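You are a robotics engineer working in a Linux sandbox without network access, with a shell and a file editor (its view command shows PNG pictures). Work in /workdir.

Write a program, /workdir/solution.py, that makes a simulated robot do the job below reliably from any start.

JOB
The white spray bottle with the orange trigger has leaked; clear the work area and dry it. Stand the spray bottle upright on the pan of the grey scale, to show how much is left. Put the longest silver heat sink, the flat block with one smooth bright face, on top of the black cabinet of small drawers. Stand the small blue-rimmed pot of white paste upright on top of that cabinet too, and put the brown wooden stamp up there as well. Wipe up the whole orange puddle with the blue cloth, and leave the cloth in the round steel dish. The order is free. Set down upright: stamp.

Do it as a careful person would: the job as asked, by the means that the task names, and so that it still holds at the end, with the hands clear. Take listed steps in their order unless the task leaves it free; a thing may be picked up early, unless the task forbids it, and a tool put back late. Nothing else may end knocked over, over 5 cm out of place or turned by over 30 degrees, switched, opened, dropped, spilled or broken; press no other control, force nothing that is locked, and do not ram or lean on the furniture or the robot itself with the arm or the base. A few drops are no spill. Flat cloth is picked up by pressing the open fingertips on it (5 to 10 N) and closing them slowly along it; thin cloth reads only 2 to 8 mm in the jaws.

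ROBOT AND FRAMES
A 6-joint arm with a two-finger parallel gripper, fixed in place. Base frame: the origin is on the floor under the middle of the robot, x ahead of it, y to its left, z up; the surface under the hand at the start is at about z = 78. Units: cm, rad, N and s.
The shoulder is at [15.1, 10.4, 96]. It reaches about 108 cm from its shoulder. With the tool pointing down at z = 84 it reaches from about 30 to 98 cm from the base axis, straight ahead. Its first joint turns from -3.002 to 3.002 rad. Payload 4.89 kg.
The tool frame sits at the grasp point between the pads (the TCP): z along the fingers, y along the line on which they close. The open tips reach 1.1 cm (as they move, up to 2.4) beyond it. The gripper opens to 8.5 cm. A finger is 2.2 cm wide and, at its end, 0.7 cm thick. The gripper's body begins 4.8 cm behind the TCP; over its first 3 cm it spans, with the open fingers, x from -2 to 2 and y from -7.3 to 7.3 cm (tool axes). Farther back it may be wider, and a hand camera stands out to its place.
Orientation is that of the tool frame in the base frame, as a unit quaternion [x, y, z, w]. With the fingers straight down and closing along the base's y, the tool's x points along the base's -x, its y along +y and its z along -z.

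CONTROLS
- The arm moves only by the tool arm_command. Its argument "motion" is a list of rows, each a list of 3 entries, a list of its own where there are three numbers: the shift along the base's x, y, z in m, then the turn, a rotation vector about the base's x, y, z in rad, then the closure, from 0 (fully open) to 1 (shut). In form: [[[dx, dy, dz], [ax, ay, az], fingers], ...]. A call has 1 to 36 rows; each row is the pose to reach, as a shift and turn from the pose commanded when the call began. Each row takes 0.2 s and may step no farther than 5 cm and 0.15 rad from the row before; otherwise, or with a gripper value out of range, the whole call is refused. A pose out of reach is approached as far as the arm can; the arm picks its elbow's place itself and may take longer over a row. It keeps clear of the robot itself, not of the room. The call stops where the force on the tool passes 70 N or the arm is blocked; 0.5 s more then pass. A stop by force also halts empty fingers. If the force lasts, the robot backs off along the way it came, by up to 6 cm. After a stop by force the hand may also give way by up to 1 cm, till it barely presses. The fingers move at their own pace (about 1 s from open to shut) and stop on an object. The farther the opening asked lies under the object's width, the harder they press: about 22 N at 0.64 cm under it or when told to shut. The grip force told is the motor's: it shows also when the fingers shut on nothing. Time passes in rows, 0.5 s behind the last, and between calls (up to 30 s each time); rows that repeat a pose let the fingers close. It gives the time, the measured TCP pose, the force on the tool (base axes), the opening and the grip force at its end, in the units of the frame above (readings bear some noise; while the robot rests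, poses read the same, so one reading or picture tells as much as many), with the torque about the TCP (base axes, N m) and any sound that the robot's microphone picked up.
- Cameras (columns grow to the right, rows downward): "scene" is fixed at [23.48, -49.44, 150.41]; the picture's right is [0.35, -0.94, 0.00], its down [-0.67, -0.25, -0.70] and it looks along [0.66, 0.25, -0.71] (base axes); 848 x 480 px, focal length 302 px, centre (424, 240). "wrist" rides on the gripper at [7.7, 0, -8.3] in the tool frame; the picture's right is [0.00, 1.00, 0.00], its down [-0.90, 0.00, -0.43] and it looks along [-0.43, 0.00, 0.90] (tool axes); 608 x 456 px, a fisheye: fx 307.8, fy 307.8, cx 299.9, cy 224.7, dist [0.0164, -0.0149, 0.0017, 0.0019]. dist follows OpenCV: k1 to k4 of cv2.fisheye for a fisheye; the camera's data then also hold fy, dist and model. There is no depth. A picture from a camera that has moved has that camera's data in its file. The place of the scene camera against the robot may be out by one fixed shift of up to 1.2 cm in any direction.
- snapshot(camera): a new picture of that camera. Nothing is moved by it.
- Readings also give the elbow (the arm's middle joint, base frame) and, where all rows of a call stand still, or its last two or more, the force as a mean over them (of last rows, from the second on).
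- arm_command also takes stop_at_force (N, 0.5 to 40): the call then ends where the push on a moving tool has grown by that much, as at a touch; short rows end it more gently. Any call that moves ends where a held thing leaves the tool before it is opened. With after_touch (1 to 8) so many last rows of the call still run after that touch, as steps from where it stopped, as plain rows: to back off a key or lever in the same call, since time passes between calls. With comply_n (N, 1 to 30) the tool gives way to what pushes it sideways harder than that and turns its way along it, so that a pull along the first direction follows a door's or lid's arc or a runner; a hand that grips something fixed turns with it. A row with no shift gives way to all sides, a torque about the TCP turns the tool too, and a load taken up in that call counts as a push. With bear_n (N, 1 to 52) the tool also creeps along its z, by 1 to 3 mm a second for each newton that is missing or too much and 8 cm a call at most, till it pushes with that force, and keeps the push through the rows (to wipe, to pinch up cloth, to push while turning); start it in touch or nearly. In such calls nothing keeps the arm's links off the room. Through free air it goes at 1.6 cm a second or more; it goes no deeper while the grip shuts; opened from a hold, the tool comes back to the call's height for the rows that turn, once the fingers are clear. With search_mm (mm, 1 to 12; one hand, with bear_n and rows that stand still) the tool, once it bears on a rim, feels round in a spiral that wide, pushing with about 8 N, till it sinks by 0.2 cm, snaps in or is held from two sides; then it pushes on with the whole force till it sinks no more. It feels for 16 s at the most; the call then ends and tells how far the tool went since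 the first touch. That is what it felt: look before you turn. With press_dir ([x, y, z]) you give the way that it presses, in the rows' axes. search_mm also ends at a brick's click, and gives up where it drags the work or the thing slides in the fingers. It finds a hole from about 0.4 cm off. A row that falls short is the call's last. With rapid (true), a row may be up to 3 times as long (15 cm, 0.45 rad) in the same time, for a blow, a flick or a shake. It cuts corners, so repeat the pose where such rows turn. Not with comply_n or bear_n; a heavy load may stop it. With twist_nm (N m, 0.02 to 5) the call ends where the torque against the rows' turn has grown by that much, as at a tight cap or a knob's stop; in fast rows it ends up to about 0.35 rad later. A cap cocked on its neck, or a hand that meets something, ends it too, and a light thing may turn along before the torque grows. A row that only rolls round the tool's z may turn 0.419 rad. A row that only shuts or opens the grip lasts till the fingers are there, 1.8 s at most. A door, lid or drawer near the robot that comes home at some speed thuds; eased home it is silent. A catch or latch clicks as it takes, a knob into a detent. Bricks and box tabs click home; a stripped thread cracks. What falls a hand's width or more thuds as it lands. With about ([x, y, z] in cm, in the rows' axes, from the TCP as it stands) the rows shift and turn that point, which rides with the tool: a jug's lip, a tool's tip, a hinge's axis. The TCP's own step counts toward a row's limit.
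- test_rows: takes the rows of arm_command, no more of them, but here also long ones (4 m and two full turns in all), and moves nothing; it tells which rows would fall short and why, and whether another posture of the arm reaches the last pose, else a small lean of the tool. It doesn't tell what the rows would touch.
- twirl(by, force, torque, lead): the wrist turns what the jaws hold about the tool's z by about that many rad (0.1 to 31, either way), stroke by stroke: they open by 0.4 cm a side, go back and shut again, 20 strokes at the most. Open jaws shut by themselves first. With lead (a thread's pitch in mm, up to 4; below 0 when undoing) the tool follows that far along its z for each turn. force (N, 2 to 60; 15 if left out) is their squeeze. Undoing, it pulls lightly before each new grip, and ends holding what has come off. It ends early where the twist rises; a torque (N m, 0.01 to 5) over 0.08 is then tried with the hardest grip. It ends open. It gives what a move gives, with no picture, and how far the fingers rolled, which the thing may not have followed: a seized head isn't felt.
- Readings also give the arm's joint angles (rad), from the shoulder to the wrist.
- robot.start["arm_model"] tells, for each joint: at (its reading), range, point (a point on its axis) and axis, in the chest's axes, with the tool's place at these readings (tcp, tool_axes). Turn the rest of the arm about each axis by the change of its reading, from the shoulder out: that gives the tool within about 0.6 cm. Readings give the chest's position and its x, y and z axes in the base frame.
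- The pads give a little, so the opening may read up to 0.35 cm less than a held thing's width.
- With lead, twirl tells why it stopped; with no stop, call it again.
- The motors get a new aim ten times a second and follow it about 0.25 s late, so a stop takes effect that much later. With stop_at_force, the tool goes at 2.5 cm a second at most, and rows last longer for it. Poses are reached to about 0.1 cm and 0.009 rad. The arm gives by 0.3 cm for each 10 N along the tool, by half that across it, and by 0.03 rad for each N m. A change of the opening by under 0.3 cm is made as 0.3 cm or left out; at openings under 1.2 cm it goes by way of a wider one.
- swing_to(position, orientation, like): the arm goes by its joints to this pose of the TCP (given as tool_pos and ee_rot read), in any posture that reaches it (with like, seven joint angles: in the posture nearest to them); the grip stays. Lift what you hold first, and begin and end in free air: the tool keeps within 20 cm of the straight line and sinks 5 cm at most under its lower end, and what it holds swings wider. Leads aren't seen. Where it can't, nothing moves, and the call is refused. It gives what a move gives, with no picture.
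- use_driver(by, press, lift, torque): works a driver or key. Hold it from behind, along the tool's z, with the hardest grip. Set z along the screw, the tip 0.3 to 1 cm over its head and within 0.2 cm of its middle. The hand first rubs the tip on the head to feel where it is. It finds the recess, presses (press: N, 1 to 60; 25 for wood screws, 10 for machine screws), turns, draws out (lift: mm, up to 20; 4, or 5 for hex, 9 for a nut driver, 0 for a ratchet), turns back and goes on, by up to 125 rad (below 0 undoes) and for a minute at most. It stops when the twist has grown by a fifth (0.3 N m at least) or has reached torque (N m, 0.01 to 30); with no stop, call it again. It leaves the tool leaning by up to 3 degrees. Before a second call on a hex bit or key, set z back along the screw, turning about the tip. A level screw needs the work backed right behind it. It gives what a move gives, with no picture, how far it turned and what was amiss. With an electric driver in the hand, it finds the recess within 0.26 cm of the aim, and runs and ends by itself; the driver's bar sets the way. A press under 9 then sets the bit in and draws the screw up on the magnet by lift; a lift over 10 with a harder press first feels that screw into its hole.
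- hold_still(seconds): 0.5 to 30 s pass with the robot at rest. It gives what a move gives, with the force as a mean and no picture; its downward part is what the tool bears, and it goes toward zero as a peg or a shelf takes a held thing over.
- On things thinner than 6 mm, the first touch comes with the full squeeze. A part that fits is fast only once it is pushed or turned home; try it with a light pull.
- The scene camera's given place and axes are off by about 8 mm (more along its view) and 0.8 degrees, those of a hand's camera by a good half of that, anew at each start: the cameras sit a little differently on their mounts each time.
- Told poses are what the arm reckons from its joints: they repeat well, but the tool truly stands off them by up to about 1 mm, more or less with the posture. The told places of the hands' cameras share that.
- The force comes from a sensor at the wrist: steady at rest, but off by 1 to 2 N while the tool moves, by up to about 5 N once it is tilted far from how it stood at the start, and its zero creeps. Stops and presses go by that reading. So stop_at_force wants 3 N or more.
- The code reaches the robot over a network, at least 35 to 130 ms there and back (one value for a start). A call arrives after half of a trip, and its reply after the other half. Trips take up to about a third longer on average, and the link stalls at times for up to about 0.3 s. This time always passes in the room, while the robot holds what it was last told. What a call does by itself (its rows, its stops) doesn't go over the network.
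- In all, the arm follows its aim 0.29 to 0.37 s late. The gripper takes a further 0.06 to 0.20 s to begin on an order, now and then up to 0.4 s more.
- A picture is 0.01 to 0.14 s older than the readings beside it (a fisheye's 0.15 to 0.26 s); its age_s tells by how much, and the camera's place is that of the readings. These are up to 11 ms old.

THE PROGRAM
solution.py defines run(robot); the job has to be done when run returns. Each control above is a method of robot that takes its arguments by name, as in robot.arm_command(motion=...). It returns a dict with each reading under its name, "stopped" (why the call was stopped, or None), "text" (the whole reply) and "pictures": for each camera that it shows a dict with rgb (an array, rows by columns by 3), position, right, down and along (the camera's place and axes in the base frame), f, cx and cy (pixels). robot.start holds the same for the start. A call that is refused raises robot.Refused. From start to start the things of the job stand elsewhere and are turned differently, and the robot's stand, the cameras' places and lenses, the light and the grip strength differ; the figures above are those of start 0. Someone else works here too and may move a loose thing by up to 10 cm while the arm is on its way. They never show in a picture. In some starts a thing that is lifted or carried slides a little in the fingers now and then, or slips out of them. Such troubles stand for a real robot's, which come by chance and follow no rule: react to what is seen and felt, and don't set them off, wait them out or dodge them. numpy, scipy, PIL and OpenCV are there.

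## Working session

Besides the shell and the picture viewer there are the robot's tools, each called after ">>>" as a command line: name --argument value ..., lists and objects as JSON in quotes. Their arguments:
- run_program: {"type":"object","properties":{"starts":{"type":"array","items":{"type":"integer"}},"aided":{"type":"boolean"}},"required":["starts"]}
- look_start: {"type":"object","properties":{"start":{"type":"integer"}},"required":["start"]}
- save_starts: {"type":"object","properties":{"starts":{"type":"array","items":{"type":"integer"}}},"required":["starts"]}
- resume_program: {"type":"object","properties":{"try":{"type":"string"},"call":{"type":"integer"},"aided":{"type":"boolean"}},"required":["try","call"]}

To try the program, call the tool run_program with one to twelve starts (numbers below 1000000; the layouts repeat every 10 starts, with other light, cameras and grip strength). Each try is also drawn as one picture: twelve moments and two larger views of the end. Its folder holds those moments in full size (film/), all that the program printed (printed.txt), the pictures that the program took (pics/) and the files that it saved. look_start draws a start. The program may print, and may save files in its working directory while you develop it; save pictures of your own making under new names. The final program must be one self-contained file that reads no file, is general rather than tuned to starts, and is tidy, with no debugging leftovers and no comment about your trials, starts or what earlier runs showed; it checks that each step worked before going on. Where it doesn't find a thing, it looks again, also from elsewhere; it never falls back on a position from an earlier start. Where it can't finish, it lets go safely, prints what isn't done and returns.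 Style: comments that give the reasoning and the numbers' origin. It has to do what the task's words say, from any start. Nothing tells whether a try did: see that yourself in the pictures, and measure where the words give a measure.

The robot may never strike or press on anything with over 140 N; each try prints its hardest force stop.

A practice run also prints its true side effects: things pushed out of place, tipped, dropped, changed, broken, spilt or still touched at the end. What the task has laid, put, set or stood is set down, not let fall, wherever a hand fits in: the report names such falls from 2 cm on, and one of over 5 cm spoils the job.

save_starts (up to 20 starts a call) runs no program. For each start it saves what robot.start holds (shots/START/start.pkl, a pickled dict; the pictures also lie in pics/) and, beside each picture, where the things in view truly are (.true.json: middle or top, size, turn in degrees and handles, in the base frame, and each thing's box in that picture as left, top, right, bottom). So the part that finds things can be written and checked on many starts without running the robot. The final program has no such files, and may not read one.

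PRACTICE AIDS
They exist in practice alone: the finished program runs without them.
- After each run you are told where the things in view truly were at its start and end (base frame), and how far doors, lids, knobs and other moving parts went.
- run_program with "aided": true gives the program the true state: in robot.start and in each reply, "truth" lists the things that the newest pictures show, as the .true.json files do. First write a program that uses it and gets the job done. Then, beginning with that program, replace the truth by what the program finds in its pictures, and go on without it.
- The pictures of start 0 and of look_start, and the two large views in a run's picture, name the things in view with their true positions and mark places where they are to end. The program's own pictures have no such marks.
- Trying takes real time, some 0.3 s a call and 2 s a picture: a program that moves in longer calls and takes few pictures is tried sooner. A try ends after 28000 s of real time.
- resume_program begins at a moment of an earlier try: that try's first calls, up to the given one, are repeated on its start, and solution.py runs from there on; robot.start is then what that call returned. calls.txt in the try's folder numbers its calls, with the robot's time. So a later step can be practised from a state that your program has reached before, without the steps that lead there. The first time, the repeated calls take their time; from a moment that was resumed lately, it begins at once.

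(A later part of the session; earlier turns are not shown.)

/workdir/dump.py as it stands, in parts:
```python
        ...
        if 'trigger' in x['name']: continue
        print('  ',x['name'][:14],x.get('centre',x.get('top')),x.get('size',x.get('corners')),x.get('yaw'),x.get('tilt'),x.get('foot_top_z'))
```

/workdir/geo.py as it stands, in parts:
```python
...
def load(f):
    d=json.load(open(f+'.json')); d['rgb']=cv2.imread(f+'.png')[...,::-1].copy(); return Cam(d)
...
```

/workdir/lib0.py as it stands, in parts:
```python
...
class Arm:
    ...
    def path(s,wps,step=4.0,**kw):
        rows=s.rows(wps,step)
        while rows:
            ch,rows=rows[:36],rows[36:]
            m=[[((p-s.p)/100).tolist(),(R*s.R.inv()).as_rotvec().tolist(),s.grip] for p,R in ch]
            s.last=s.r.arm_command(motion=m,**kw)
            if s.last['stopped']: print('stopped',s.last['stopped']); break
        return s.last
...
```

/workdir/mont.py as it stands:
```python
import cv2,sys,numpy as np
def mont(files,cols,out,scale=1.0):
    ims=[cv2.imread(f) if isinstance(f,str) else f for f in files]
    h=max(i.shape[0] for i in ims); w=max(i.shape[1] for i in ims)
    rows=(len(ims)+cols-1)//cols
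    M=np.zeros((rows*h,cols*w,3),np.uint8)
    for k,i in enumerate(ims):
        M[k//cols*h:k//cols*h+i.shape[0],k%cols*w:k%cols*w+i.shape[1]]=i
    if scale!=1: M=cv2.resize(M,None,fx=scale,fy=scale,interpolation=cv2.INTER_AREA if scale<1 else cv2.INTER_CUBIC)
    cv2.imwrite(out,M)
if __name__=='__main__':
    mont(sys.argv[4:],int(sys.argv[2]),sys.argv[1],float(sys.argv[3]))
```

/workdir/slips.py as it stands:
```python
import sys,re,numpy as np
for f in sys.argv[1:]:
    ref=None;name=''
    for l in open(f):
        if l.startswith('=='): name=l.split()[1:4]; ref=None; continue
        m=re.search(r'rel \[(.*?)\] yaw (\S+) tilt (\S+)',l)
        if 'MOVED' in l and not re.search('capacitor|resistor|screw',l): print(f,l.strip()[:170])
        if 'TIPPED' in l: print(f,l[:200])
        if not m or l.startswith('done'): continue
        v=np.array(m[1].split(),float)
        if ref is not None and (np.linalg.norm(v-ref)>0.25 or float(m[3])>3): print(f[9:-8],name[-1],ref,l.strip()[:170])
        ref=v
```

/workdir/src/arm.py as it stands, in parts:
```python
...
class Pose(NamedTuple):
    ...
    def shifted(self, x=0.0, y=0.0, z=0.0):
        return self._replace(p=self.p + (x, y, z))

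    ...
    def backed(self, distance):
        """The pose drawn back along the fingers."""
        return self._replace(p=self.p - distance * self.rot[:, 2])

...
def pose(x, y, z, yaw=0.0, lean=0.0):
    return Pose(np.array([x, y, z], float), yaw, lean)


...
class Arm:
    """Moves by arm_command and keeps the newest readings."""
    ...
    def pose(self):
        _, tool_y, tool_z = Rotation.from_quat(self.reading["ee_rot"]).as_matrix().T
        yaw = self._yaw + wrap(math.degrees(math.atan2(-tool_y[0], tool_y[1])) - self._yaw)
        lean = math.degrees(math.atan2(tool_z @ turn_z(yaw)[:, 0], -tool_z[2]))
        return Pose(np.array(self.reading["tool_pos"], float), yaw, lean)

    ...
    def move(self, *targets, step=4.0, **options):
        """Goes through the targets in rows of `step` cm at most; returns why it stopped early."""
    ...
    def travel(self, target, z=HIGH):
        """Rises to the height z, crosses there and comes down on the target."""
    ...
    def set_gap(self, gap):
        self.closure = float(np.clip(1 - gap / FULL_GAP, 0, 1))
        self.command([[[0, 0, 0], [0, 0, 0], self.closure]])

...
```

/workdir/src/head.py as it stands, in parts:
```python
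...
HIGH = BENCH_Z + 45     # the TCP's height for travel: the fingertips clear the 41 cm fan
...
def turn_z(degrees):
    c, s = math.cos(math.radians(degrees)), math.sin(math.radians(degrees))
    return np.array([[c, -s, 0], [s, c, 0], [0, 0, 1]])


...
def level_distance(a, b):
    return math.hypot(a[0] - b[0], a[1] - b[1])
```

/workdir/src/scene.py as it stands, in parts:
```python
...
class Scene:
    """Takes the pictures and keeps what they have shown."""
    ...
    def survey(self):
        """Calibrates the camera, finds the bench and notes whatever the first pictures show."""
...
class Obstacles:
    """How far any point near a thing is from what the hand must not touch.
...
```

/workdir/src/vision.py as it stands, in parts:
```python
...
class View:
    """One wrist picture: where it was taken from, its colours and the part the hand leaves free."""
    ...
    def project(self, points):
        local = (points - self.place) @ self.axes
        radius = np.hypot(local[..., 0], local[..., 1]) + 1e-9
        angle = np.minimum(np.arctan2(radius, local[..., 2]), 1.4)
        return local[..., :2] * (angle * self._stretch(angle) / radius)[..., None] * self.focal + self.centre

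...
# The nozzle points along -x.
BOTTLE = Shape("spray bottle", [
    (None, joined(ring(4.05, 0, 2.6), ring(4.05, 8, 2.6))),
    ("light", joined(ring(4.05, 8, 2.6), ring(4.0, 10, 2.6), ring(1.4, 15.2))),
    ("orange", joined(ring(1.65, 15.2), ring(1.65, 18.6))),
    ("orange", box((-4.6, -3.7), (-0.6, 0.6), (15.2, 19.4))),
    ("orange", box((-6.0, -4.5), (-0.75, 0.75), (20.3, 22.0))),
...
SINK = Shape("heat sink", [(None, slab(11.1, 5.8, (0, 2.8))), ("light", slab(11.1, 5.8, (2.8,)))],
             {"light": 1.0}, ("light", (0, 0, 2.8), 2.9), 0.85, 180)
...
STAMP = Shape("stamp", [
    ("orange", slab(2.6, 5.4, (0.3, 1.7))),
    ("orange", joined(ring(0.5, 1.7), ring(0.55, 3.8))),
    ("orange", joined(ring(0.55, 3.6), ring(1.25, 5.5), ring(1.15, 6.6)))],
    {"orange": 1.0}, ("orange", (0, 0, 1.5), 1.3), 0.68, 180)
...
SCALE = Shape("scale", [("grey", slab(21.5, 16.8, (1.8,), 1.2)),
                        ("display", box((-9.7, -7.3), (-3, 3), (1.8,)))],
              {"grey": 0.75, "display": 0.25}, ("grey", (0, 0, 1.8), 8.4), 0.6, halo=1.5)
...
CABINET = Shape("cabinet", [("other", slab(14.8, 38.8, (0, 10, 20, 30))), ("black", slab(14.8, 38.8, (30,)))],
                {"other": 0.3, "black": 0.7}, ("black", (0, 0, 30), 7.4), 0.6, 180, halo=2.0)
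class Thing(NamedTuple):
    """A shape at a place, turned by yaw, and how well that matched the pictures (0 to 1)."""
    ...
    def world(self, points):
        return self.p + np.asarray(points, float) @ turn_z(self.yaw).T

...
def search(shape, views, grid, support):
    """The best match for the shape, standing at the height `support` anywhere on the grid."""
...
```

```bash
cd /workdir && cat > ev.py <<'EOF'
import sys,re,glob
# unusual events of a batch, briefly
for f in sorted(glob.glob(f'runs/{sys.argv[1]}_start*/log.txt')):
    out=[]
    for l in open(f):
        l=l.strip()
        l=l.replace('the force on the tool changed by as much as was asked; the commanded pose now lies on the r','force').replace('; the commanded pose is now the measured one','').replace('stopped in ','')
        if 'REJECTED' in l or 'heard' in l or ('STOP' in l and not re.search(r'(touch_down|pinch|lower|touch)\S* .*force',l)) or 'Error' in l: out.append(l[:200])
        elif 'TRUE' in l:
            m=re.search(r'-> \[(.*?), (.*?), (.*?)\] yaw \S+ tilt (\S+)',l); z=float(m[3])
            if 'cloth' in l: continue
            if not (m[4] in('0','1','2') and (z>108 or 'bottle' in l and z>90.5)): out.append(l[:200])
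    print(f[5:-8]); [print('   ',o) for o in out[:int(sys.argv[2]) if len(sys.argv)>2 else 8]]
EOF
python3 ev.py 010 9; grep "note cabinet" runs/010_start*/log.txt | cut -c10-
```

```text
010_start12
010_start14
    #71 124s pick [74.0, 16.4, 85.0] Fz 0.3 gap 2.96 STOP row 6: the held thing left the tool
    TRUE thermal paste pot [76.5, 16.9, 79.7] -> [75.8, 16.7, 79.7] yaw -57.0 tilt 0
010_start15
    #56 95s travel<place [60.1, -16.6, 110.0] Fz -4.7 gap 1.51 STOP row 7: the held thing left the tool ['heard: thud']
    TRUE long heat sink [59.9, -19.3, 79.4] -> [60.2, -16.5, 79.4] yaw -96.0 tilt 0
    #73 125s travel<place [60.4, -14.3, 103.8] Fz -3.7 gap 1.67 STOP row 6: the held thing left the tool
    TRUE long heat sink [60.2, -16.5, 79.4] -> [60.6, -14.3, 79.4] yaw -92.0 tilt 0
    #90 157s travel<place [63.5, -11.9, 117.7] Fz -4.3 gap 0.97 STOP row 11: the held thing left the tool ['heard: thud']
    TRUE long heat sink [60.6, -14.3, 79.4] -> [59.3, -11.7, 79.4] yaw -86.0 tilt 0
    #123 221s travel<place [71.7, 18.2, 117.7] Fz 1.1 gap 0.59 STOP row 10: the held thing left the tool ['heard: thud']
    TRUE thermal paste pot [72.9, 20.3, 79.7] -> [70.6, 21.7, 79.7] yaw 84.0 tilt 0
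010_start16
    TRUE white resistor [91.4, -2.9, 86.9] -> [93.6, -2.9, 86.9] yaw -90.0 tilt 0
    TRUE white resistor [93.6, -2.9, 86.9] -> [91.4, -2.9, 86.9] yaw -90.0 tilt 0
    TRUE red capacitor [90.5, 6.8, 80.0] -> [93.9, 6.8, 80.0] yaw -90.0 tilt 0
010_start17
    note scale [59.8, -36.2, 78.0] 179 0.0 REJECTED
010_start18
    #56 91s travel<place [53.3, -17.2, 101.9] Fz -0.6 gap 0.92 STOP row 5: the held thing left the tool ['heard: thud']
    TRUE long heat sink [56.1, -17.6, 79.4] -> [53.3, -17.2, 79.4] yaw -7.0 tilt 0
    TRUE white resistor [86.5, 2.1, 86.9] -> [88.7, 2.1, 86.9] yaw -90.0 tilt 0
010_start19
    #56 95s travel<place [58.2, -16.5, 115.4] Fz 0.8 gap 1.64 STOP row 9: the held thing left the tool ['heard: thud']
    TRUE long heat sink [60.4, -15.0, 79.4] -> [57.3, -15.4, 79.4] yaw 34.0 tilt 0
    #89 155s travel<place [75.7, 8.1, 100.3] Fz -0.3 gap 3.04 STOP row 5: the held thing left the tool ['heard: thud']
    TRUE thermal paste pot [78.4, 8.1, 79.7] -> [75.5, 8.1, 79.7] yaw -151.0 tilt 0
    TRUE red capacitor [90.5, 6.8, 80.0] -> [93.9, 6.8, 80.0] yaw -90.0 tilt 0
    TRUE red capacitor [93.9, 6.8, 80.0] -> [90.5, 6.8, 80.0] yaw -90.0 tilt 0
010_start20
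010_start21
    TRUE thermal paste pot [82.4, 18.0, 79.7] -> [79.3, 13.0, 79.7] yaw -168.0 tilt 0
    TRUE red capacitor [90.5, 6.8, 80.0] -> [93.9, 6.8, 80.0] yaw -90.0 tilt 0
    note paste pot [85.0, 16.0, 78.0] 0 0.39 REJECTED
    note paste pot [87.8, 17.7, 78.0] 0 0.34 REJECTED
    TRUE red capacitor [93.9, 6.8, 80.0] -> [90.5, 6.8, 80.0] yaw -90.0 tilt 0
010_start22
010_start23
    note heat sink [92.6, -15.0, 108.0] 180 0.84 REJECTED
    note heat sink [41.1, -9.8, 78.0] 103 0.0 REJECTED
    note heat sink [61.9, -38.2, 78.0] 91 0.82 REJECTED
    note heat sink [64.5, -35.5, 78.0] 4 0.8 REJECTED
    note heat sink [64.6, -35.4, 78.0] 3 0.81 REJECTED
    TRUE red capacitor [90.5, 1.8, 80.0] -> [93.9, 1.8, 80.0] yaw -90.0 tilt 0
010_start24
start12/log.txt:  note cabinet [83.9, 1.8, 78.0] 0 0.86  
start14/log.txt:  note cabinet [93.3, 1.9, 78.0] 0 0.81  
start15/log.txt:  note cabinet [93.4, -3.0, 78.0] 0 0.79  
start16/log.txt:  note cabinet [93.4, 1.5, 78.0] 1 0.82  
start17/log.txt:  note cabinet [83.9, 1.6, 78.0] 0 0.86  
start18/log.txt:  note cabinet [88.8, 6.5, 78.0] 0 0.86  
start19/log.txt:  note cabinet [93.3, 1.7, 78.0] 0 0.8  
start20/log.txt:  note cabinet [93.6, 9.9, 78.0] 0 0.84  
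start21/log.txt:  note cabinet [94.0, 4.4, 78.0] 0 0.8  
start22/log.txt:  note cabinet [83.5, 1.8, 78.0] 0 0.87  
start23/log.txt:  note cabinet [93.2, -3.1, 78.0] 0 0.77  
start24/log.txt:  note cabinet [93.3, 1.9, 78.0] 0 0.81  
```

```bash
cd /workdir && sed -n '/^#47/,/^#74/p' runs/010_start15/log.txt | grep -v view | cut -c1-150 | head -32; echo; tail -22 runs/010_start12/log.txt | grep '^#' | cut -c1-200;  grep '^#' runs/010_start17/log.txt | tail -9 | cut -c1-200; python3 - <<'EOF'
import pickle,numpy as np
for s in (13,15,16,19):
    L=pickle.load(open(f'runs/0{"09" if s==13 else 10}_start{s}/log.pkl','rb'))
    print(s,[k for k in L['start'] if k not in('pictures','truth','arm_model','text')][-3:], len(L['views']))
EOF
```

```text
#47 79s travel<pick [60.4, -14.2, 123.1] Fz -3.1 gap 8.53  
  note heat sink [59.9, -19.5, 78.0] 86 0.99  
#50 83s travel<pick [60.3, -14.4, 87.9] Fz -3.0 gap 8.53  
  note heat sink [59.9, -19.5, 78.0] 86 0.98  
#53 89s pick [59.9, -19.5, 80.6] Fz -3.1 gap 8.53  
#54 91s set_gap<pick [59.9, -19.5, 80.6] Fz -2.9 gap 5.81  
#55 93s pick [60.2, -16.7, 85.2] Fz -6.8 gap 5.81  
#56 95s travel<place [60.1, -16.6, 110.0] Fz -4.7 gap 1.51 STOP stopped in row 7: the held thing left the tool; the commanded pose is now the measured
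#57 97s set_gap [60.1, -16.6, 110.0] Fz -4.4 gap 8.53  
#58 102s travel<look_at<find [51.0, -9.5, 123.0] Fz 0.0 gap 8.53  
  TRUE long heat sink [59.9, -19.3, 79.4] -> [60.2, -16.5, 79.4] yaw -96.0 tilt 0 
#61 104s travel<look_at<find [50.9, -29.6, 122.9] Fz 0.3 gap 8.53  
  note heat sink [60.3, -16.5, 78.0] 84 0.99  
#64 110s travel<pick [60.8, -12.2, 123.0] Fz -2.9 gap 8.53  
  note heat sink [60.1, -16.7, 78.0] 84 0.99  
#67 114s travel<pick [60.6, -12.4, 88.5] Fz -2.8 gap 8.53  
  note heat sink [60.2, -16.6, 78.0] 84 0.99  
#70 119s pick [60.2, -16.6, 80.6] Fz -2.7 gap 8.53  
#71 122s set_gap<pick [60.1, -16.6, 80.6] Fz -2.2 gap 5.81  
#72 123s pick [60.4, -14.3, 85.5] Fz -5.8 gap 5.81  
#73 125s travel<place [60.4, -14.3, 103.8] Fz -3.7 gap 1.67 STOP stopped in row 6: the held thing left the tool; the commanded pose is now the measure
#74 127s set_gap [60.4, -14.3, 103.8] Fz -4.1 gap 8.48  

#34 54s pick [31.5, -19.4, 99.3] Fz -0.1 gap 8.52  
#35 56s set_gap<pick [31.5, -19.3, 99.3] Fz -0.3 gap 2.41  
#36 58s pick [31.5, -19.2, 104.7] Fz -5.5 gap 2.41  
#37 62s travel<place [56.6, -15.3, 108.4] Fz -5.1 gap 2.41  
#39 view 11 place
#40 68s place [62.6, 62.7, 108.0] Fz -5.5 gap 2.41  
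#41 69s touch_down<place [62.6, 62.9, 107.8] Fz -5.4 gap 2.41  
#42 72s touch_down<place [62.6, 63.7, 107.0] Fz -5.3 gap 2.41  
#43 73s touch_down<place [62.6, 64.0, 106.6] Fz -5.1 gap 2.41  
13 ['elbow', 'chest position', 'chest axes'] 32
15 ['elbow', 'chest position', 'chest axes'] 48
16 ['elbow', 'chest position', 'chest axes'] 32
19 ['elbow', 'chest position', 'chest axes'] 40
```

```bash
cd /workdir && grep "note scale" runs/010_start*/log.txt | cut -c10- | awk 'NR%1==0' | head -14; cp runs/008_start1/solution.py solution.py
```

```text
start12/log.txt:  note scale [60.0, -36.0, 78.0] 360 0.93  
start14/log.txt:  note scale [69.9, -35.9, 78.0] 0 0.89  
start14/log.txt:  note scale [69.8, -35.9, 78.0] 0 0.9  
start15/log.txt:  note scale [69.9, -41.1, 78.0] 0 0.86  
start15/log.txt:  note scale [69.9, -41.1, 78.0] 0 0.92  
start16/log.txt:  note scale [69.6, -36.1, 78.0] 1 0.86  
start16/log.txt:  note scale [69.7, -36.1, 78.0] 0 0.9  
start17/log.txt:  note scale [59.8, -36.2, 78.0] 179 0.73  
start17/log.txt:  note scale [59.8, -36.2, 78.0] 179 0.0 REJECTED 
start17/log.txt:  note scale [63.5, 72.1, 78.0] 87 0.65  
start18/log.txt:  note scale [64.7, -31.3, 78.0] 0 0.88  
start18/log.txt:  note scale [64.9, -31.2, 78.0] 0 0.92  
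start19/log.txt:  note scale [69.9, -36.0, 78.0] 0 0.92  
start19/log.txt:  note scale [69.8, -36.0, 78.0] 0 0.93  
```

>>> run_program --starts '[15]' --aided true

```text
start 15: the program ran to its end; ended at 187 s after 125 calls; force stops 0; side effects: none; picture: runs/011_start15/film.png
truly, at the start (base frame, cm): bench cleaner bottle middle [40.9, -24.2, 89.2], turned -3.0 degrees; parts scale pan top [71.8, -41.0, 79.8], turned -90.0 degrees; long heat sink middle [59.9, -19.3, 79.4], turned -94.0 degrees; small parts cabinet top top [94.0, -3.0, 108.0], turned -90.0 degrees; thermal paste pot middle [72.9, 20.3, 79.7], turned 104.0 degrees; rubber stamp middle [73.5, 29.5, 81.3], turned -90.0 degrees; microfibre cloth middle [48.1, 29.9, 78.3], its own corners [[31.6, 46.8, 78.3], [31.3, 14.5, 78.4], [63.6, 13.7, 78.3], [63.8, 45.9, 78.5]], 100% lying open; steel dish middle [48.0, -44.4, 80.5], turned -24.0 degrees
truly, at the end (base frame, cm): bench cleaner bottle middle [71.7, -40.6, 91.0], turned 0.0 degrees; long heat sink middle [94.0, -15.0, 109.4], turned 180.0 degrees; small parts cabinet top top [94.0, -3.0, 108.0], turned -90.0 degrees; thermal paste pot middle [91.8, -3.0, 109.7], turned 105.0 degrees; rubber stamp middle [92.0, 9.0, 111.3], turned -90.0 degrees; microfibre cloth middle [48.1, 29.9, 78.3], its own corners [[31.6, 46.8, 78.3], [31.3, 14.5, 78.4], [63.6, 13.7, 78.3], [63.8, 45.9, 78.5]], 100% lying open; steel dish middle [48.0, -44.4, 80.5], turned -24.0 degrees; top third small parts cabinet drawer middle [93.5, -7.9, 102.8], slid to 0.0 (shut 0.0, open 12.5); top right small parts cabinet drawer middle [93.5, -17.6, 102.8], slid to 0.0 (shut 0.0, open 12.5); top second small parts cabinet drawer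 middle [93.5, 1.8, 102.8], slid to 0.0 (shut 0.0, open 12.5); second third small parts cabinet drawer middle [93.5, -7.9, 95.5], slid to 0.0 (shut 0.0, open 12.5); top left small parts cabinet drawer middle [93.5, 11.5, 102.8], slid to 0.0 (shut 0.0, open 12.5); second right small parts cabinet drawer middle [93.5, -17.6, 95.5], slid to 0.0 (shut 0.0, open 12.5); second second small parts cabinet drawer middle [93.5, 1.8, 95.5], slid to 0.0 (shut 0.0, open 12.5); second left small parts cabinet drawer middle [93.5, 11.5, 95.5], slid to 0.0 (shut 0.0, open 12.5); third third small parts cabinet drawer middle [93.5, -7.9, 88.2], slid to 0.0 (shut 0.0, open 12.5)
truly, parts that move: bench cleaner bottle trigger turns from 0 (shut) to 20 (open) degrees: -0 at the start, -0 to -0 on the way, -0 at the end; desk fan vanes turns from 0 (shut) to 180 (open) degrees: 0 at the start, 0 to 0 on the way, 0 at the end; top left small parts cabinet drawer slides from 0 (shut) to 125 (open) mm: 0 at the start, 0 to 0 on the way, 0 at the end; top second small parts cabinet drawer slides from 0 (shut) to 125 (open) mm: 0 at the start, 0 to 0 on the way, 0 at the end; second left small parts cabinet drawer slides from 0 (shut) to 125 (open) mm: 0 at the start, 0 to 0 on the way, 0 at the end; second second small parts cabinet drawer slides from 0 (shut) to 125 (open) mm: 0 at the start, 0 to 0 on the way, 0 at the end; top third small parts cabinet drawer slides from 0 (shut) to 125 (open) mm: 0 at the start, 0 to 0 on the way, 0 at the end; third left small parts cabinet drawer slides from 0 (shut) to 125 (open) mm: 0 at the start, 0 to 0 on the way, 0 at the end
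```

```bash
cd /workdir && cat > lifts.py <<'EOF'
import sys,re,glob,numpy as np
for f in sorted(sum((glob.glob(f'runs/{a}_start*/log.txt') for a in sys.argv[1:]),[])):
    L=[l.strip() for l in open(f) if l.startswith('#') and 'view' not in l]; out=[]
    pos=lambda l: np.array(eval(re.search(r'\[.*?\]',l)[0]))
    for k,l in enumerate(L):
        if 'set_gap<pick' in l and float(re.search(r'gap ([\d.]+)',l.split('Fz')[1])[1])<8:
            d=pos(L[k-1])-pos(L[k-2]); lean=np.degrees(np.arctan2(np.hypot(*d[:2]),-d[2])); yaw=np.degrees(np.arctan2(d[1],d[0]))
            gap=re.search(r'gap ([\d.]+)',l.split('Fz')[1])[1]
            lost=[j for j in range(1,6) if k+j<len(L) and 'left the tool' in L[k+j]]
            out.append(f"{gap}@{lean:.0f}/{yaw:.0f} t{l.split()[1]}"+(' LOST' if lost else ''))
    print(f[5:-8],' | '.join(out))
EOF
python3 lifts.py 009 010; grep -h "==" runs/011_start15/log.txt; python3 slips.py runs/011_start15/log.txt;  grep -h "^lift\|^up" runs/011_start15/log.txt | cut -c1-120
```

```text
009_start11 2.4@1/0 t55s | 5.8@22/-45 t117s LOST | 6.4@34/1 t236s | 2.48@34/36 t272s
009_start13 2.4@2/45 t52s | 5.8@37/-76 t87s | 6.4@34/-2 t121s | 2.36@37/50 t154s
010_start12 2.4@11/133 t53s
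010_start14 2.4@1/0 t52s | 5.8@29/-97 t88s | 6.36@34/16 t123s LOST | 6.32@22/0 t149s | 2.45@35/28 t182s
010_start15 2.4@2/0 t55s | 5.81@35/-94 t91s LOST | 5.81@28/-95 t122s LOST | 5.81@37/-91 t152s LOST | 5.81@22/-85 t183s | 6.37@28/46 t216s LOST | 6.37@21/14 t245s | 2.35@35/15 t281s
010_start16 2.41@1/45 t57s | 5.8@22/-82 t93s | 6.36@34/0 t127s | 2.44@35/40 t161s
010_start17 2.41@1/-45 t56s
010_start18 2.41@12/120 t53s | 5.81@35/-7 t88s LOST | 5.85@29/-5 t115s | 6.39@35/0 t147s | 2.35@29/61 t180s
010_start19 2.4@2/-18 t55s | 5.8@35/36 t90s LOST | 5.8@22/34 t118s | 6.33@34/0 t152s LOST | 6.4@22/15 t181s | 2.44@36/38 t214s
010_start20 2.39@1/90 t56s | 5.81@21/-2 t91s | 6.31@29/-31 t126s | 2.36@36/50 t159s
010_start21 2.4@0/0 t54s | 5.8@23/-51 t90s | 6.24@35/-14 t141s | 2.44@29/42 t174s
010_start22 2.4@12/135 t54s
010_start23 2.41@2/45 t57s | 5.8@36/-78 t93s | 6.41@35/2 t192s | 2.44@28/27 t227s
010_start24 2.4@1/-117 t53s | 5.8@22/-93 t91s | 6.35@35/16 t125s | 2.4@34/32 t162s
== bench cleaner bottle yaw -3.0 lean 0 clear 9
== bench cleaner bottle yaw -4.0 lean 0 clear 9
== long heat sink yaw 86.0 lean 22 clear 2.7
== thermal paste pot yaw -1.0 lean 22 clear 5.2
== thermal paste pot yaw -1.0 lean 22 clear 7.8
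== rubber stamp yaw 0.0 lean 35 clear 3.4
start15 bottle [ 0.  0. 10.] up 42.9 [ 40.9 -24.2 109. ] Fz -1.1 gap 0.0 stopped in row 2: the held thing left the tool; the commanded pose is now the measured one rel [ 0.1 -0.1 19.8] yaw -1 tilt 0 
start15 bottle [ 0.1 -0.1 19.8] LOST 46.2 [ 40.8 -24.2 112. ] Fz -0.2 gap 8.53  rel [ 0.1 -0.1 22.8] yaw -1 tilt 0 c [40.8, -24.3, 89.2]
start15 bottle [-0.   0.1 10. ] lift 57.5 [ 40.8 -24.3 104.2] Fz -6.5 gap 2.4  rel [ 0.1  0.1 12.8] yaw 0 tilt 1 c [40.7, -24.2, 91.4]
runs/011_start15/log.txt MOVED at thermal paste pot thermal paste pot [72.9, 20.3, 79.7] [73.0, 14.6, 79.7] 104.0 104.0 0
lift 41.6 [ 40.8 -24.2 104.2] Fz -5.9 gap 2.4  rel [ 0.  0. 10.] yaw -0 tilt 0 c [40.8, -24.2, 94.2]  
up 42.9 [ 40.9 -24.2 109. ] Fz -1.1 gap 0.0 stopped in row 2: the held thing left the tool; the commanded pose is now th
lift 57.5 [ 40.8 -24.3 104.2] Fz -6.5 gap 2.4  rel [ 0.1  0.1 12.8] yaw 0 tilt 1 c [40.7, -24.2, 91.4]  
up 58.8 [ 40.8 -24.3 109. ] Fz -5.9 gap 2.4  rel [ 0.1  0.1 12.8] yaw 0 tilt 1 c [40.7, -24.2, 96.2]  
lift 84.4 [ 59.8 -21.2  85.2] Fz -0.6 gap 5.81  rel [ 0.5 -0.   1.2] yaw -180 tilt 0 c [59.8, -21.2, 84.0]  
up 86.9 [ 59.7 -21.1 116. ] Fz -0.7 gap 5.81  rel [0.5 0.  1.1] yaw -180 tilt 1 c [59.7, -21.2, 114.8]  
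lift 127.6 [71.1 14.5 85.4] Fz -3.6 gap 6.29  rel [ 0.5 -0.   1. ] yaw 105 tilt 1 c [71.0, 14.5, 84.3]  
up 130.1 [ 71.1  14.6 116. ] Fz -3.2 gap 6.29  rel [ 0.5 -0.   1. ] yaw 105 tilt 1 c [71.0, 14.6, 114.9]  
lift 159.0 [70.6 29.5 87.7] Fz -2.3 gap 2.48  rel [ 1.3 -0.   1.7] yaw -90 tilt 0 c [70.6, 29.5, 85.5]  
up 161.5 [ 70.6  29.5 119. ] Fz -2.2 gap 2.48  rel [1.3 0.  1.8] yaw -90 tilt 0 c [70.6, 29.5, 116.8]  
```

```bash
cd /workdir && cat > src/exp1.py <<'EOF'
def run(robot):
    a=Arm(robot); out=open('exp.txt','w'); T={}
    def sn():
        for t in robot.snapshot(camera='wrist')['truth']: T[t['name']]=t
    def rel(n):
        sn(); t=T[n]; d=np.array(t['centre'])-a.pose.p
        return f"dz{d[2]:+.1f}/t{t['tilt']}/g{a.gap:.1f}"
    a.travel(pose(52,0,HIGH)); sn()
    for n,dz,sym in (('long heat sink',2.6,180),('thermal paste pot',2.8,0)):
      for lean in (35,22,0,35,22,0,35,22):
        for _ in range(2):
            t=T[n]; c=t['centre']; yaw=(t['yaw']%180 if sym else 0)
            g=pose(c[0],c[1],78+dz,yaw,lean); a.travel(g.backed(9),100); sn()
            if level_distance(T[n]['centre'],c)<0.5: break
        if t['tilt']>10: print('tipped',file=out); break
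        a.move(g,step=0.5,stop_at_force=10); a.set_gap(0); r=[f"F{a.reading['grasp_force']}",rel(n)]
        for z,step in ((2,1),(5,1),(9,4),(14,4),(14.5,0.1),(5,4)):
            a.move(g.shifted(z=z),step=step); r.append(rel(n))
            if a.gap<2: r.append('LOST'); break
        else: a.move(g.shifted(z=-1),step=0.4,stop_at_force=5)
        a.set_gap(8.5); a.move(a.pose.backed(9)); sn()
        print(n[-4:],lean,round(a.reading['time_s']),*r,file=out,flush=True)
EOF
cat src/head.py src/arm.py src/exp1.py > solution.py
```

```text
(no output)
```

>>> run_program --starts '[15,19]' --aided true

```text
start 15: the program ran to its end; ended at 364 s after 306 calls; force stops 0; side effects: none; picture: runs/012_start15/film.png
truly, at the start (base frame, cm): bench cleaner bottle middle [40.9, -24.2, 89.2], turned -3.0 degrees; parts scale pan top [71.8, -41.0, 79.8], turned -90.0 degrees; long heat sink middle [59.9, -19.3, 79.4], turned -94.0 degrees; small parts cabinet top top [94.0, -3.0, 108.0], turned -90.0 degrees; thermal paste pot middle [72.9, 20.3, 79.7], turned 104.0 degrees; rubber stamp middle [73.5, 29.5, 81.3], turned -90.0 degrees; microfibre cloth middle [48.1, 29.9, 78.3], its own corners [[31.6, 46.8, 78.3], [31.3, 14.5, 78.4], [63.6, 13.7, 78.3], [63.8, 45.9, 78.5]], 100% lying open; steel dish middle [48.0, -44.4, 80.5], turned -24.0 degrees
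truly, at the end (base frame, cm): bench cleaner bottle middle [40.9, -24.2, 89.2], turned -3.0 degrees; parts scale pan top [71.8, -41.0, 79.8], turned -90.0 degrees; long heat sink middle [63.9, -20.2, 79.4], turned -105.0 degrees; small parts cabinet top top [94.0, -3.0, 108.0], turned -90.0 degrees; thermal paste pot middle [73.3, 20.6, 79.7], turned 103.0 degrees; rubber stamp middle [73.5, 29.5, 81.3], turned -90.0 degrees; microfibre cloth middle [48.1, 29.9, 78.3], its own corners [[31.6, 46.8, 78.3], [31.3, 14.5, 78.4], [63.6, 13.7, 78.3], [63.8, 45.9, 78.5]], 100% lying open; steel dish middle [48.0, -44.4, 80.5], turned -24.0 degrees; desk fan speed dial middle [81.1, 40.2, 82.7], turned to 0.0 degrees (shut 0.0, open 120.0); third left small parts cabinet drawer middle [93.5, 11.5, 88.2], slid to 0.0 (shut 0.0, open 12.5); second left small parts cabinet drawer middle [93.5, 11.5, 95.5], slid to 0.0 (shut 0.0, open 12.5); bottom left small parts cabinet drawer middle [93.5, 11.5, 80.9], slid to 0.0 (shut 0.0, open 12.5); desk fan middle [87.4, 43.2, 97.9], turned -65.0 degrees; top left small parts cabinet drawer middle [93.5, 11.5, 102.8], slid to 0.0 (shut 0.0, open 12.5); red capacitor middle [90.5, 1.8, 80.0], turned -90.0 degrees; desk fan vanes middle [83.7, 41.4, 104.5], turned to 0.0 degrees (shut 0.0, open 180.0)
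truly, parts that move: bench cleaner bottle trigger turns from 0 (shut) to 20 (open) degrees: -0 at the start, -0 to -0 on the way, -0 at the end; parts scale tare button slides from 0 (shut) to 2 (open) mm: -0 at the start, -0 to -0 on the way, -0 at the end; top right small parts cabinet drawer slides from 0 (shut) to 125 (open) mm: 0 at the start, 0 to 0 on the way, 0 at the end; desk fan speed dial turns from 0 (shut) to 120 (open) degrees: 0 at the start, 0 to 0 on the way, 0 at the end; third left small parts cabinet drawer slides from 0 (shut) to 125 (open) mm: 0 at the start, 0 to 0 on the way, 0 at the end; second left small parts cabinet drawer slides from 0 (shut) to 125 (open) mm: 0 at the start, 0 to 0 on the way, 0 at the end; bottom left small parts cabinet drawer slides from 0 (shut) to 125 (open) mm: 0 at the start, 0 to 0 on the way, 0 at the end; top left small parts cabinet drawer slides from 0 (shut) to 125 (open) mm: 0 at the start, 0 to 0 on the way, 0 at the end

start 19: the program ran to its end; ended at 372 s after 313 calls; force stops 0; side effects: spray tipped; spray was dropped, not set down; long sink was dropped, not set down; bench cleaner bottle was let fall 8 cm into its place; long heat sink was let fall 8 cm into its place; picture: runs/012_start19/film.png
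truly, at the start (base frame, cm): bench cleaner bottle middle [45.7, -16.0, 89.2], turned -21.0 degrees; parts scale pan top [71.8, -36.0, 79.8], turned -90.0 degrees; long heat sink middle [60.4, -15.0, 79.4], turned 34.0 degrees; small parts cabinet top top [94.0, 2.0, 108.0], turned -90.0 degrees; thermal paste pot middle [78.4, 8.1, 79.7], turned -148.0 degrees; rubber stamp middle [73.5, 34.5, 81.3], turned -90.0 degrees; microfibre cloth middle [48.1, 34.9, 78.3], its own corners [[31.6, 51.8, 78.3], [31.3, 19.5, 78.4], [63.6, 18.7, 78.3], [63.8, 50.9, 78.5]], 100% lying open; steel dish middle [45.8, -43.5, 80.5], turned 123.0 degrees
truly, at the end (base frame, cm): bench cleaner bottle middle [35.7, -25.9, 79.9], turned -85.0 degrees; parts scale pan top [71.8, -36.0, 79.8], turned -90.0 degrees; long heat sink middle [57.1, -20.3, 79.4], turned 26.0 degrees; small parts cabinet top top [94.0, 2.0, 108.0], turned -90.0 degrees; thermal paste pot middle [78.6, 8.2, 79.7], turned -154.0 degrees; rubber stamp middle [73.5, 34.5, 81.3], turned -90.0 degrees; microfibre cloth middle [48.1, 34.9, 78.3], its own corners [[31.6, 51.8, 78.3], [31.3, 19.5, 78.4], [63.6, 18.7, 78.3], [63.8, 50.9, 78.5]], 100% lying open; steel dish middle [45.8, -43.5, 80.5], turned 123.0 degrees; small heat sink middle [71.0, -3.5, 80.9], turned -98.0 degrees; red capacitor middle [90.5, 6.8, 80.0], turned -90.0 degrees; third second small parts cabinet drawer middle [93.5, 6.8, 88.2], slid to 0.0 (shut 0.0, open 12.5); second second small parts cabinet drawer middle [93.5, 6.8, 95.5], slid to 0.0 (shut 0.0, open 12.5); white resistor middle [91.4, -2.9, 86.9], turned -90.0 degrees; small heat sink middle [72.5, -10.0, 80.9], turned -84.0 degrees; bottom second small parts cabinet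 drawer middle [93.5, 6.8, 80.9], slid to 0.0 (shut 0.0, open 12.5); third left small parts cabinet drawer middle [93.5, 16.5, 88.2], slid to 0.0 (shut 0.0, open 12.5)
truly, parts that move: bench cleaner bottle trigger turns from 0 (shut) to 20 (open) degrees: -0 at the start, -0 to -0 on the way, -0 at the end; parts scale tare button slides from 0 (shut) to 2 (open) mm: -0 at the start, -0 to -0 on the way, -0 at the end; third second small parts cabinet drawer slides from 0 (shut) to 125 (open) mm: 0 at the start, 0 to 0 on the way, 0 at the end; bottom second small parts cabinet drawer slides from 0 (shut) to 125 (open) mm: 0 at the start, 0 to 0 on the way, 0 at the end; second second small parts cabinet drawer slides from 0 (shut) to 125 (open) mm: 0 at the start, 0 to 0 on the way, 0 at the end; third left small parts cabinet drawer slides from 0 (shut) to 125 (open) mm: 0 at the start, 0 to 0 on the way, 0 at the end; bottom left small parts cabinet drawer slides from 0 (shut) to 125 (open) mm: 0 at the start, 0 to 0 on the way, 0 at the end; bottom third small parts cabinet drawer slides from 0 (shut) to 125 (open) mm: 0 at the start, 0 to 0 on the way, 0 at the end
```

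```bash
cd /workdir && cat runs/012_start*/exp.txt
```

```text
sink 35 24 F40.4 dz-1.3/t0/g5.8 dz-1.3/t0/g5.8 dz-1.2/t0/g5.8 dz-1.2/t0/g5.8 dz-15.3/t0/g4.7 dz-15.7/t0/g0.0 LOST
sink 22 48 F41.0 dz-1.2/t0/g5.8 dz-1.2/t0/g5.8 dz-1.2/t0/g5.8 dz-1.2/t0/g5.8 dz-1.2/t0/g5.8 dz-1.2/t0/g5.8 dz-1.2/t0/g5.8
sink 0 62 F6.4 dz-3.7/t0/g2.6 dz-3.8/t0/g0.0 LOST
sink 35 82 F41.5 dz-1.3/t0/g5.8 dz-1.3/t0/g5.8 dz-1.3/t0/g5.8 dz-10.3/t0/g4.7 dz-15.2/t0/g0.0 LOST
sink 22 106 F40.9 dz-1.2/t0/g5.8 dz-1.3/t0/g5.8 dz-1.3/t0/g5.8 dz-1.2/t0/g5.8 dz-1.2/t0/g5.8 dz-1.2/t0/g5.8 dz-1.2/t0/g5.8
sink 0 130 F41.0 dz-1.2/t0/g5.8 dz-1.2/t0/g5.8 dz-1.2/t0/g5.8 dz-1.2/t0/g5.8 dz-1.2/t0/g5.8 dz-1.3/t0/g5.8 dz-1.2/t0/g5.8
sink 35 156 F40.8 dz-1.2/t0/g5.8 dz-1.2/t1/g5.8 dz-1.2/t0/g5.8 dz-1.2/t1/g5.8 dz-1.3/t1/g5.8 dz-1.2/t0/g5.8 dz-1.3/t1/g5.8
sink 22 178 F41.0 dz-1.2/t0/g5.8 dz-1.2/t0/g5.8 dz-1.2/t0/g5.8 dz-1.2/t0/g5.8 dz-1.2/t0/g5.8 dz-15.7/t0/g4.6 dz-6.2/t0/g0.0 LOST
 pot 35 198 F40.7 dz-1.1/t0/g6.2 dz-1.1/t0/g6.2 dz-1.1/t1/g6.2 dz-10.1/t0/g5.2 dz-15.2/t0/g0.0 LOST
 pot 22 215 F41.2 dz-1.1/t0/g6.2 dz-1.1/t1/g6.2 dz-6.1/t0/g2.0 dz-10.1/t0/g0.0 LOST
 pot 0 239 F41.2 dz-1.2/t0/g6.2 dz-1.2/t1/g6.2 dz-1.2/t1/g6.2 dz-1.2/t1/g6.2 dz-1.2/t1/g6.2 dz-1.2/t1/g6.2 dz-1.1/t0/g6.2
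 pot 35 265 F40.7 dz-1.1/t0/g6.2 dz-1.1/t0/g6.2 dz-1.1/t0/g6.2 dz-1.1/t0/g6.2 dz-1.1/t0/g6.2 dz-1.2/t0/g6.2 dz-1.2/t0/g6.2
 pot 22 289 F41.2 dz-1.0/t0/g6.2 dz-1.0/t0/g6.2 dz-1.1/t0/g6.2 dz-1.0/t1/g6.2 dz-1.0/t0/g6.2 dz-1.0/t0/g6.2 dz-1.1/t1/g6.2
 pot 0 314 F40.5 dz-1.1/t0/g6.2 dz-1.2/t0/g6.2 dz-1.2/t0/g6.2 dz-1.1/t1/g6.2 dz-1.2/t0/g6.2 dz-1.2/t1/g6.2 dz-1.1/t0/g6.2
 pot 35 339 F40.5 dz-1.1/t0/g6.2 dz-1.1/t0/g6.2 dz-1.1/t1/g6.2 dz-1.1/t0/g6.2 dz-1.0/t0/g6.2 dz-1.1/t0/g6.2 dz-1.1/t0/g6.2
 pot 22 364 F41.2 dz-1.1/t0/g6.2 dz-1.1/t0/g6.2 dz-1.1/t0/g6.2 dz-1.1/t0/g6.2 dz-1.1/t0/g6.2 dz-1.1/t0/g6.2 dz-1.1/t0/g6.2
sink 35 25 F40.0 dz-1.2/t0/g5.8 dz-1.2/t0/g5.8 dz-1.2/t0/g5.8 dz-1.2/t0/g5.8 dz-1.2/t0/g5.8 dz-1.2/t0/g5.8 dz-1.2/t1/g5.8
sink 22 40 F29.5 dz-5.3/t0/g0.0 dz-3.7/t4/g0.0 LOST
sink 0 64 F39.9 dz-1.3/t0/g5.8 dz-1.3/t0/g5.8 dz-1.3/t0/g5.8 dz-1.2/t0/g5.8 dz-1.3/t0/g5.8 dz-1.3/t0/g5.8 dz-1.3/t0/g5.8
sink 35 77 F30.0 dz-7.5/t0/g0.0 dz-4.0/t0/g0.0 LOST
sink 22 101 F40.2 dz-1.2/t0/g5.8 dz-1.2/t1/g5.8 dz-1.2/t0/g5.8 dz-1.2/t0/g5.8 dz-1.2/t0/g5.8 dz-1.2/t0/g5.8 dz-1.2/t0/g5.8
sink 0 126 F40.3 dz-1.2/t0/g5.8 dz-1.2/t0/g5.8 dz-1.2/t0/g5.8 dz-1.2/t0/g5.8 dz-1.2/t0/g5.8 dz-1.3/t0/g5.8 dz-1.3/t0/g5.8
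sink 35 147 F40.7 dz-1.8/t0/g5.8 dz-1.9/t1/g5.8 dz-1.8/t1/g5.8 dz-1.9/t1/g5.8 dz-15.2/t0/g4.2 dz-15.7/t0/g0.0 LOST
sink 22 171 F39.8 dz-1.2/t0/g5.8 dz-1.3/t0/g5.8 dz-1.2/t1/g5.8 dz-1.3/t0/g5.8 dz-1.2/t1/g5.8 dz-1.3/t0/g5.8 dz-1.2/t1/g5.8
 pot 35 196 F40.8 dz-1.1/t0/g6.3 dz-1.1/t0/g6.3 dz-1.1/t0/g6.3 dz-1.1/t0/g6.3 dz-1.1/t0/g6.2 dz-1.2/t1/g6.2 dz-1.1/t1/g6.2
 pot 22 222 F40.2 dz-1.1/t0/g6.2 dz-1.1/t0/g6.2 dz-1.2/t1/g6.2 dz-1.2/t0/g6.2 dz-1.1/t0/g6.2 dz-1.2/t0/g6.2 dz-1.2/t0/g6.2
 pot 0 247 F40.3 dz-1.2/t0/g6.2 dz-1.2/t0/g6.2 dz-1.2/t0/g6.2 dz-1.1/t0/g6.2 dz-1.2/t0/g6.2 dz-1.2/t0/g6.2 dz-1.2/t0/g6.2
 pot 35 273 F40.4 dz-1.1/t0/g6.2 dz-1.1/t0/g6.2 dz-1.0/t0/g6.2 dz-1.2/t1/g6.2 dz-1.1/t0/g6.2 dz-1.1/t0/g6.2 dz-1.1/t0/g6.2
 pot 22 297 F40.2 dz-1.1/t0/g6.2 dz-1.2/t0/g6.2 dz-1.2/t1/g6.2 dz-1.1/t0/g6.2 dz-1.2/t0/g6.2 dz-1.1/t0/g6.2 dz-1.1/t0/g6.2
 pot 0 322 F40.7 dz-1.1/t0/g6.2 dz-1.2/t0/g6.2 dz-1.1/t0/g6.2 dz-1.2/t0/g6.2 dz-1.1/t0/g6.2 dz-1.2/t0/g6.2 dz-1.2/t0/g6.2
 pot 35 347 F40.6 dz-1.1/t0/g6.2 dz-1.1/t0/g6.2 dz-1.2/t0/g6.2 dz-1.2/t0/g6.2 dz-1.1/t0/g6.2 dz-1.1/t0/g6.2 dz-1.2/t0/g6.2
 pot 22 371 F39.9 dz-1.1/t0/g6.2 dz-1.2/t0/g6.2 dz-1.2/t1/g6.2 dz-1.1/t0/g6.2 dz-1.1/t0/g6.2 dz-1.1/t1/g6.2 dz-1.2/t0/g6.2
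```

View /workdir/runs/012_start19/film.png

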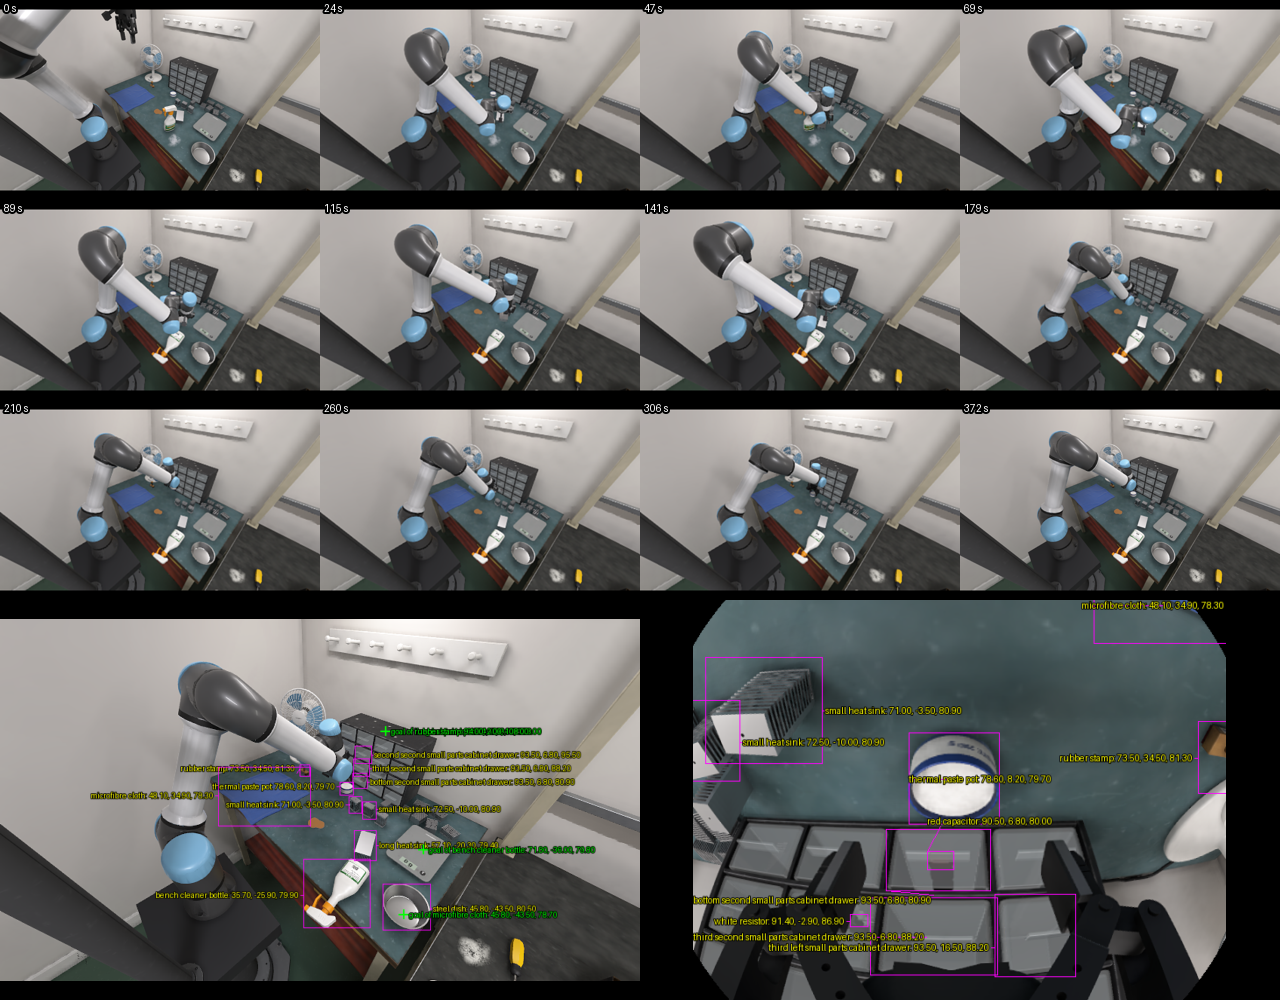

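```bash
cd /workdir && cat > dev.py <<'EOF'
import time,sys,os,pickle
exec(''.join(open('/workdir/src/'+f+'.py').read() for f in ('head','arm','vision','calib','scene','job','cloth') if os.path.exists('/workdir/src/'+f+'.py')))
from mont import mont
np.set_printoptions(precision=2,suppress=True,linewidth=200)
TN={'spray bottle':'bench cleaner bottle','heat sink':'long heat sink','paste pot':'thermal paste pot','stamp':'rubber stamp','steel dish':'steel dish','scale':'parts scale pan','cabinet':'small parts cabinet top'}
class Rb: pass
def load(d,survey=True):
    """-> scene (surveyed, replayed from the log), all views"""
    L=pickle.load(open(f'/workdir/runs/{d}/log.pkl','rb')); rb=Rb(); rb.start=L['start']; sc=Scene(Arm(rb)); T={}; V=[]
    for r in L['views']:
        T=dict(T,**{t['name']:t for t in r.get('truth',[])})
        v=View(sc.camera,r['pictures']['wrist'],r['reading']); v.tag=r['tag']; v.T=T; v.reading=r['reading']; v.call=r['call']; V.append(v)
    if survey:
        it=iter(V)
        def look(at=None,*a,**k):
            v=next(it); sc.views.append(v); return v
        sc.look=look; sc.survey()
    return sc,V
def truth(shape,T):
    t=T[TN[shape.name]]; y=t['yaw']
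    if shape is SCALE: return Thing(shape,np.array(t['top'])-[1.8,0,1.8],0)
    if shape is CABINET: return Thing(shape,np.array(t['top'])-[0,0,30],0)
    p=np.array(t['centre']); p[2]=t['foot_top_z'][0]
    if shape is BOTTLE: p=p+turn_z(y)@[1,0,0]
    if shape is STAMP: y+=90
    return Thing(shape,p,y)
def err(f,t):
    per=f.shape.period; e=(f.yaw-t.yaw+per/2)%per-per/2 if per else 0
    return f"{f.shape.name[-4:]} {f.score:.2f}({f.p[0]-t.p[0]:.1f},{f.p[1]-t.p[1]:.1f},{e:.0f})".replace('0.','.')
def draw(v,things=()):
    im=v.rgb[...,::-1].copy()
    for t in things:
        for c,p in t.shape.parts: cv2.polylines(im,[cv2.convexHull(v.project(t.world(p)).round().astype(np.int32))],True,(0,0,255),1)
    return im
def classes(v):
    im=np.zeros_like(v.rgb)
    for n,c in [('bench',(60,60,0)),('teal',(60,110,0)),('black',(30,30,60)),('grey',(150,150,150)),('light',(255,255,255)),('blue',(255,120,0)),('cloth',(255,0,0)),('orange',(0,128,255)),('display',(0,255,0))]: im[v.colour[n]>0]=c
    im[v.free==0]=v.rgb[v.free==0][:,::-1]//2+np.array([60,0,60],np.uint8)
    return im
EOF
cat > t2.py <<'EOF'
from dev import *
ims=[]
for d in ('010_start17','010_start15','010_start24'):
    sc,V=load(d); print(sc.bench.round().tolist(),sc.camera.cast,sc.camera.shift)
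    v=V[5]; ims+=[np.hstack([v.rgb[30:260,170:400,::-1],classes(v)[30:260,170:400]])]
    o=Obstacles(sc,sc.things[SINK.name]._replace(p=np.array([66,5,78.])))
    h=(o.taken*(o.levels[:,None,None]-78)).max(0); ims.append(cv2.resize(cv2.applyColorMap(np.clip(np.sqrt(h/45)*255,0,255).astype(np.uint8),cv2.COLORMAP_JET),None,fx=3,fy=3,interpolation=0))
    h=o.taken[np.searchsorted(o.levels,100)]*255; ims.append(cv2.resize(cv2.cvtColor(h.astype(np.uint8),8),None,fx=3,fy=3,interpolation=0))
mont(ims,3,'v/a.png',1)
EOF
python3 t2.py
```

```text
[[22.0, -29.0], [91.0, -30.0], [93.0, 65.0], [24.0, 66.0]] (np.float32(-0.045390382), np.float32(0.032623686)) [0.16 0.36 0.18]
[[33.0, -55.0], [102.0, -55.0], [102.0, 60.0], [33.0, 60.0]] (np.float32(0.023075685), np.float32(-0.0020087324)) [ 0.1  -0.18  0.04]
[[33.0, -49.0], [102.0, -49.0], [102.0, 66.0], [33.0, 66.0]] (np.float32(0.011098921), np.float32(-0.0064510833)) [ 0.11  0.01 -0.28]
```

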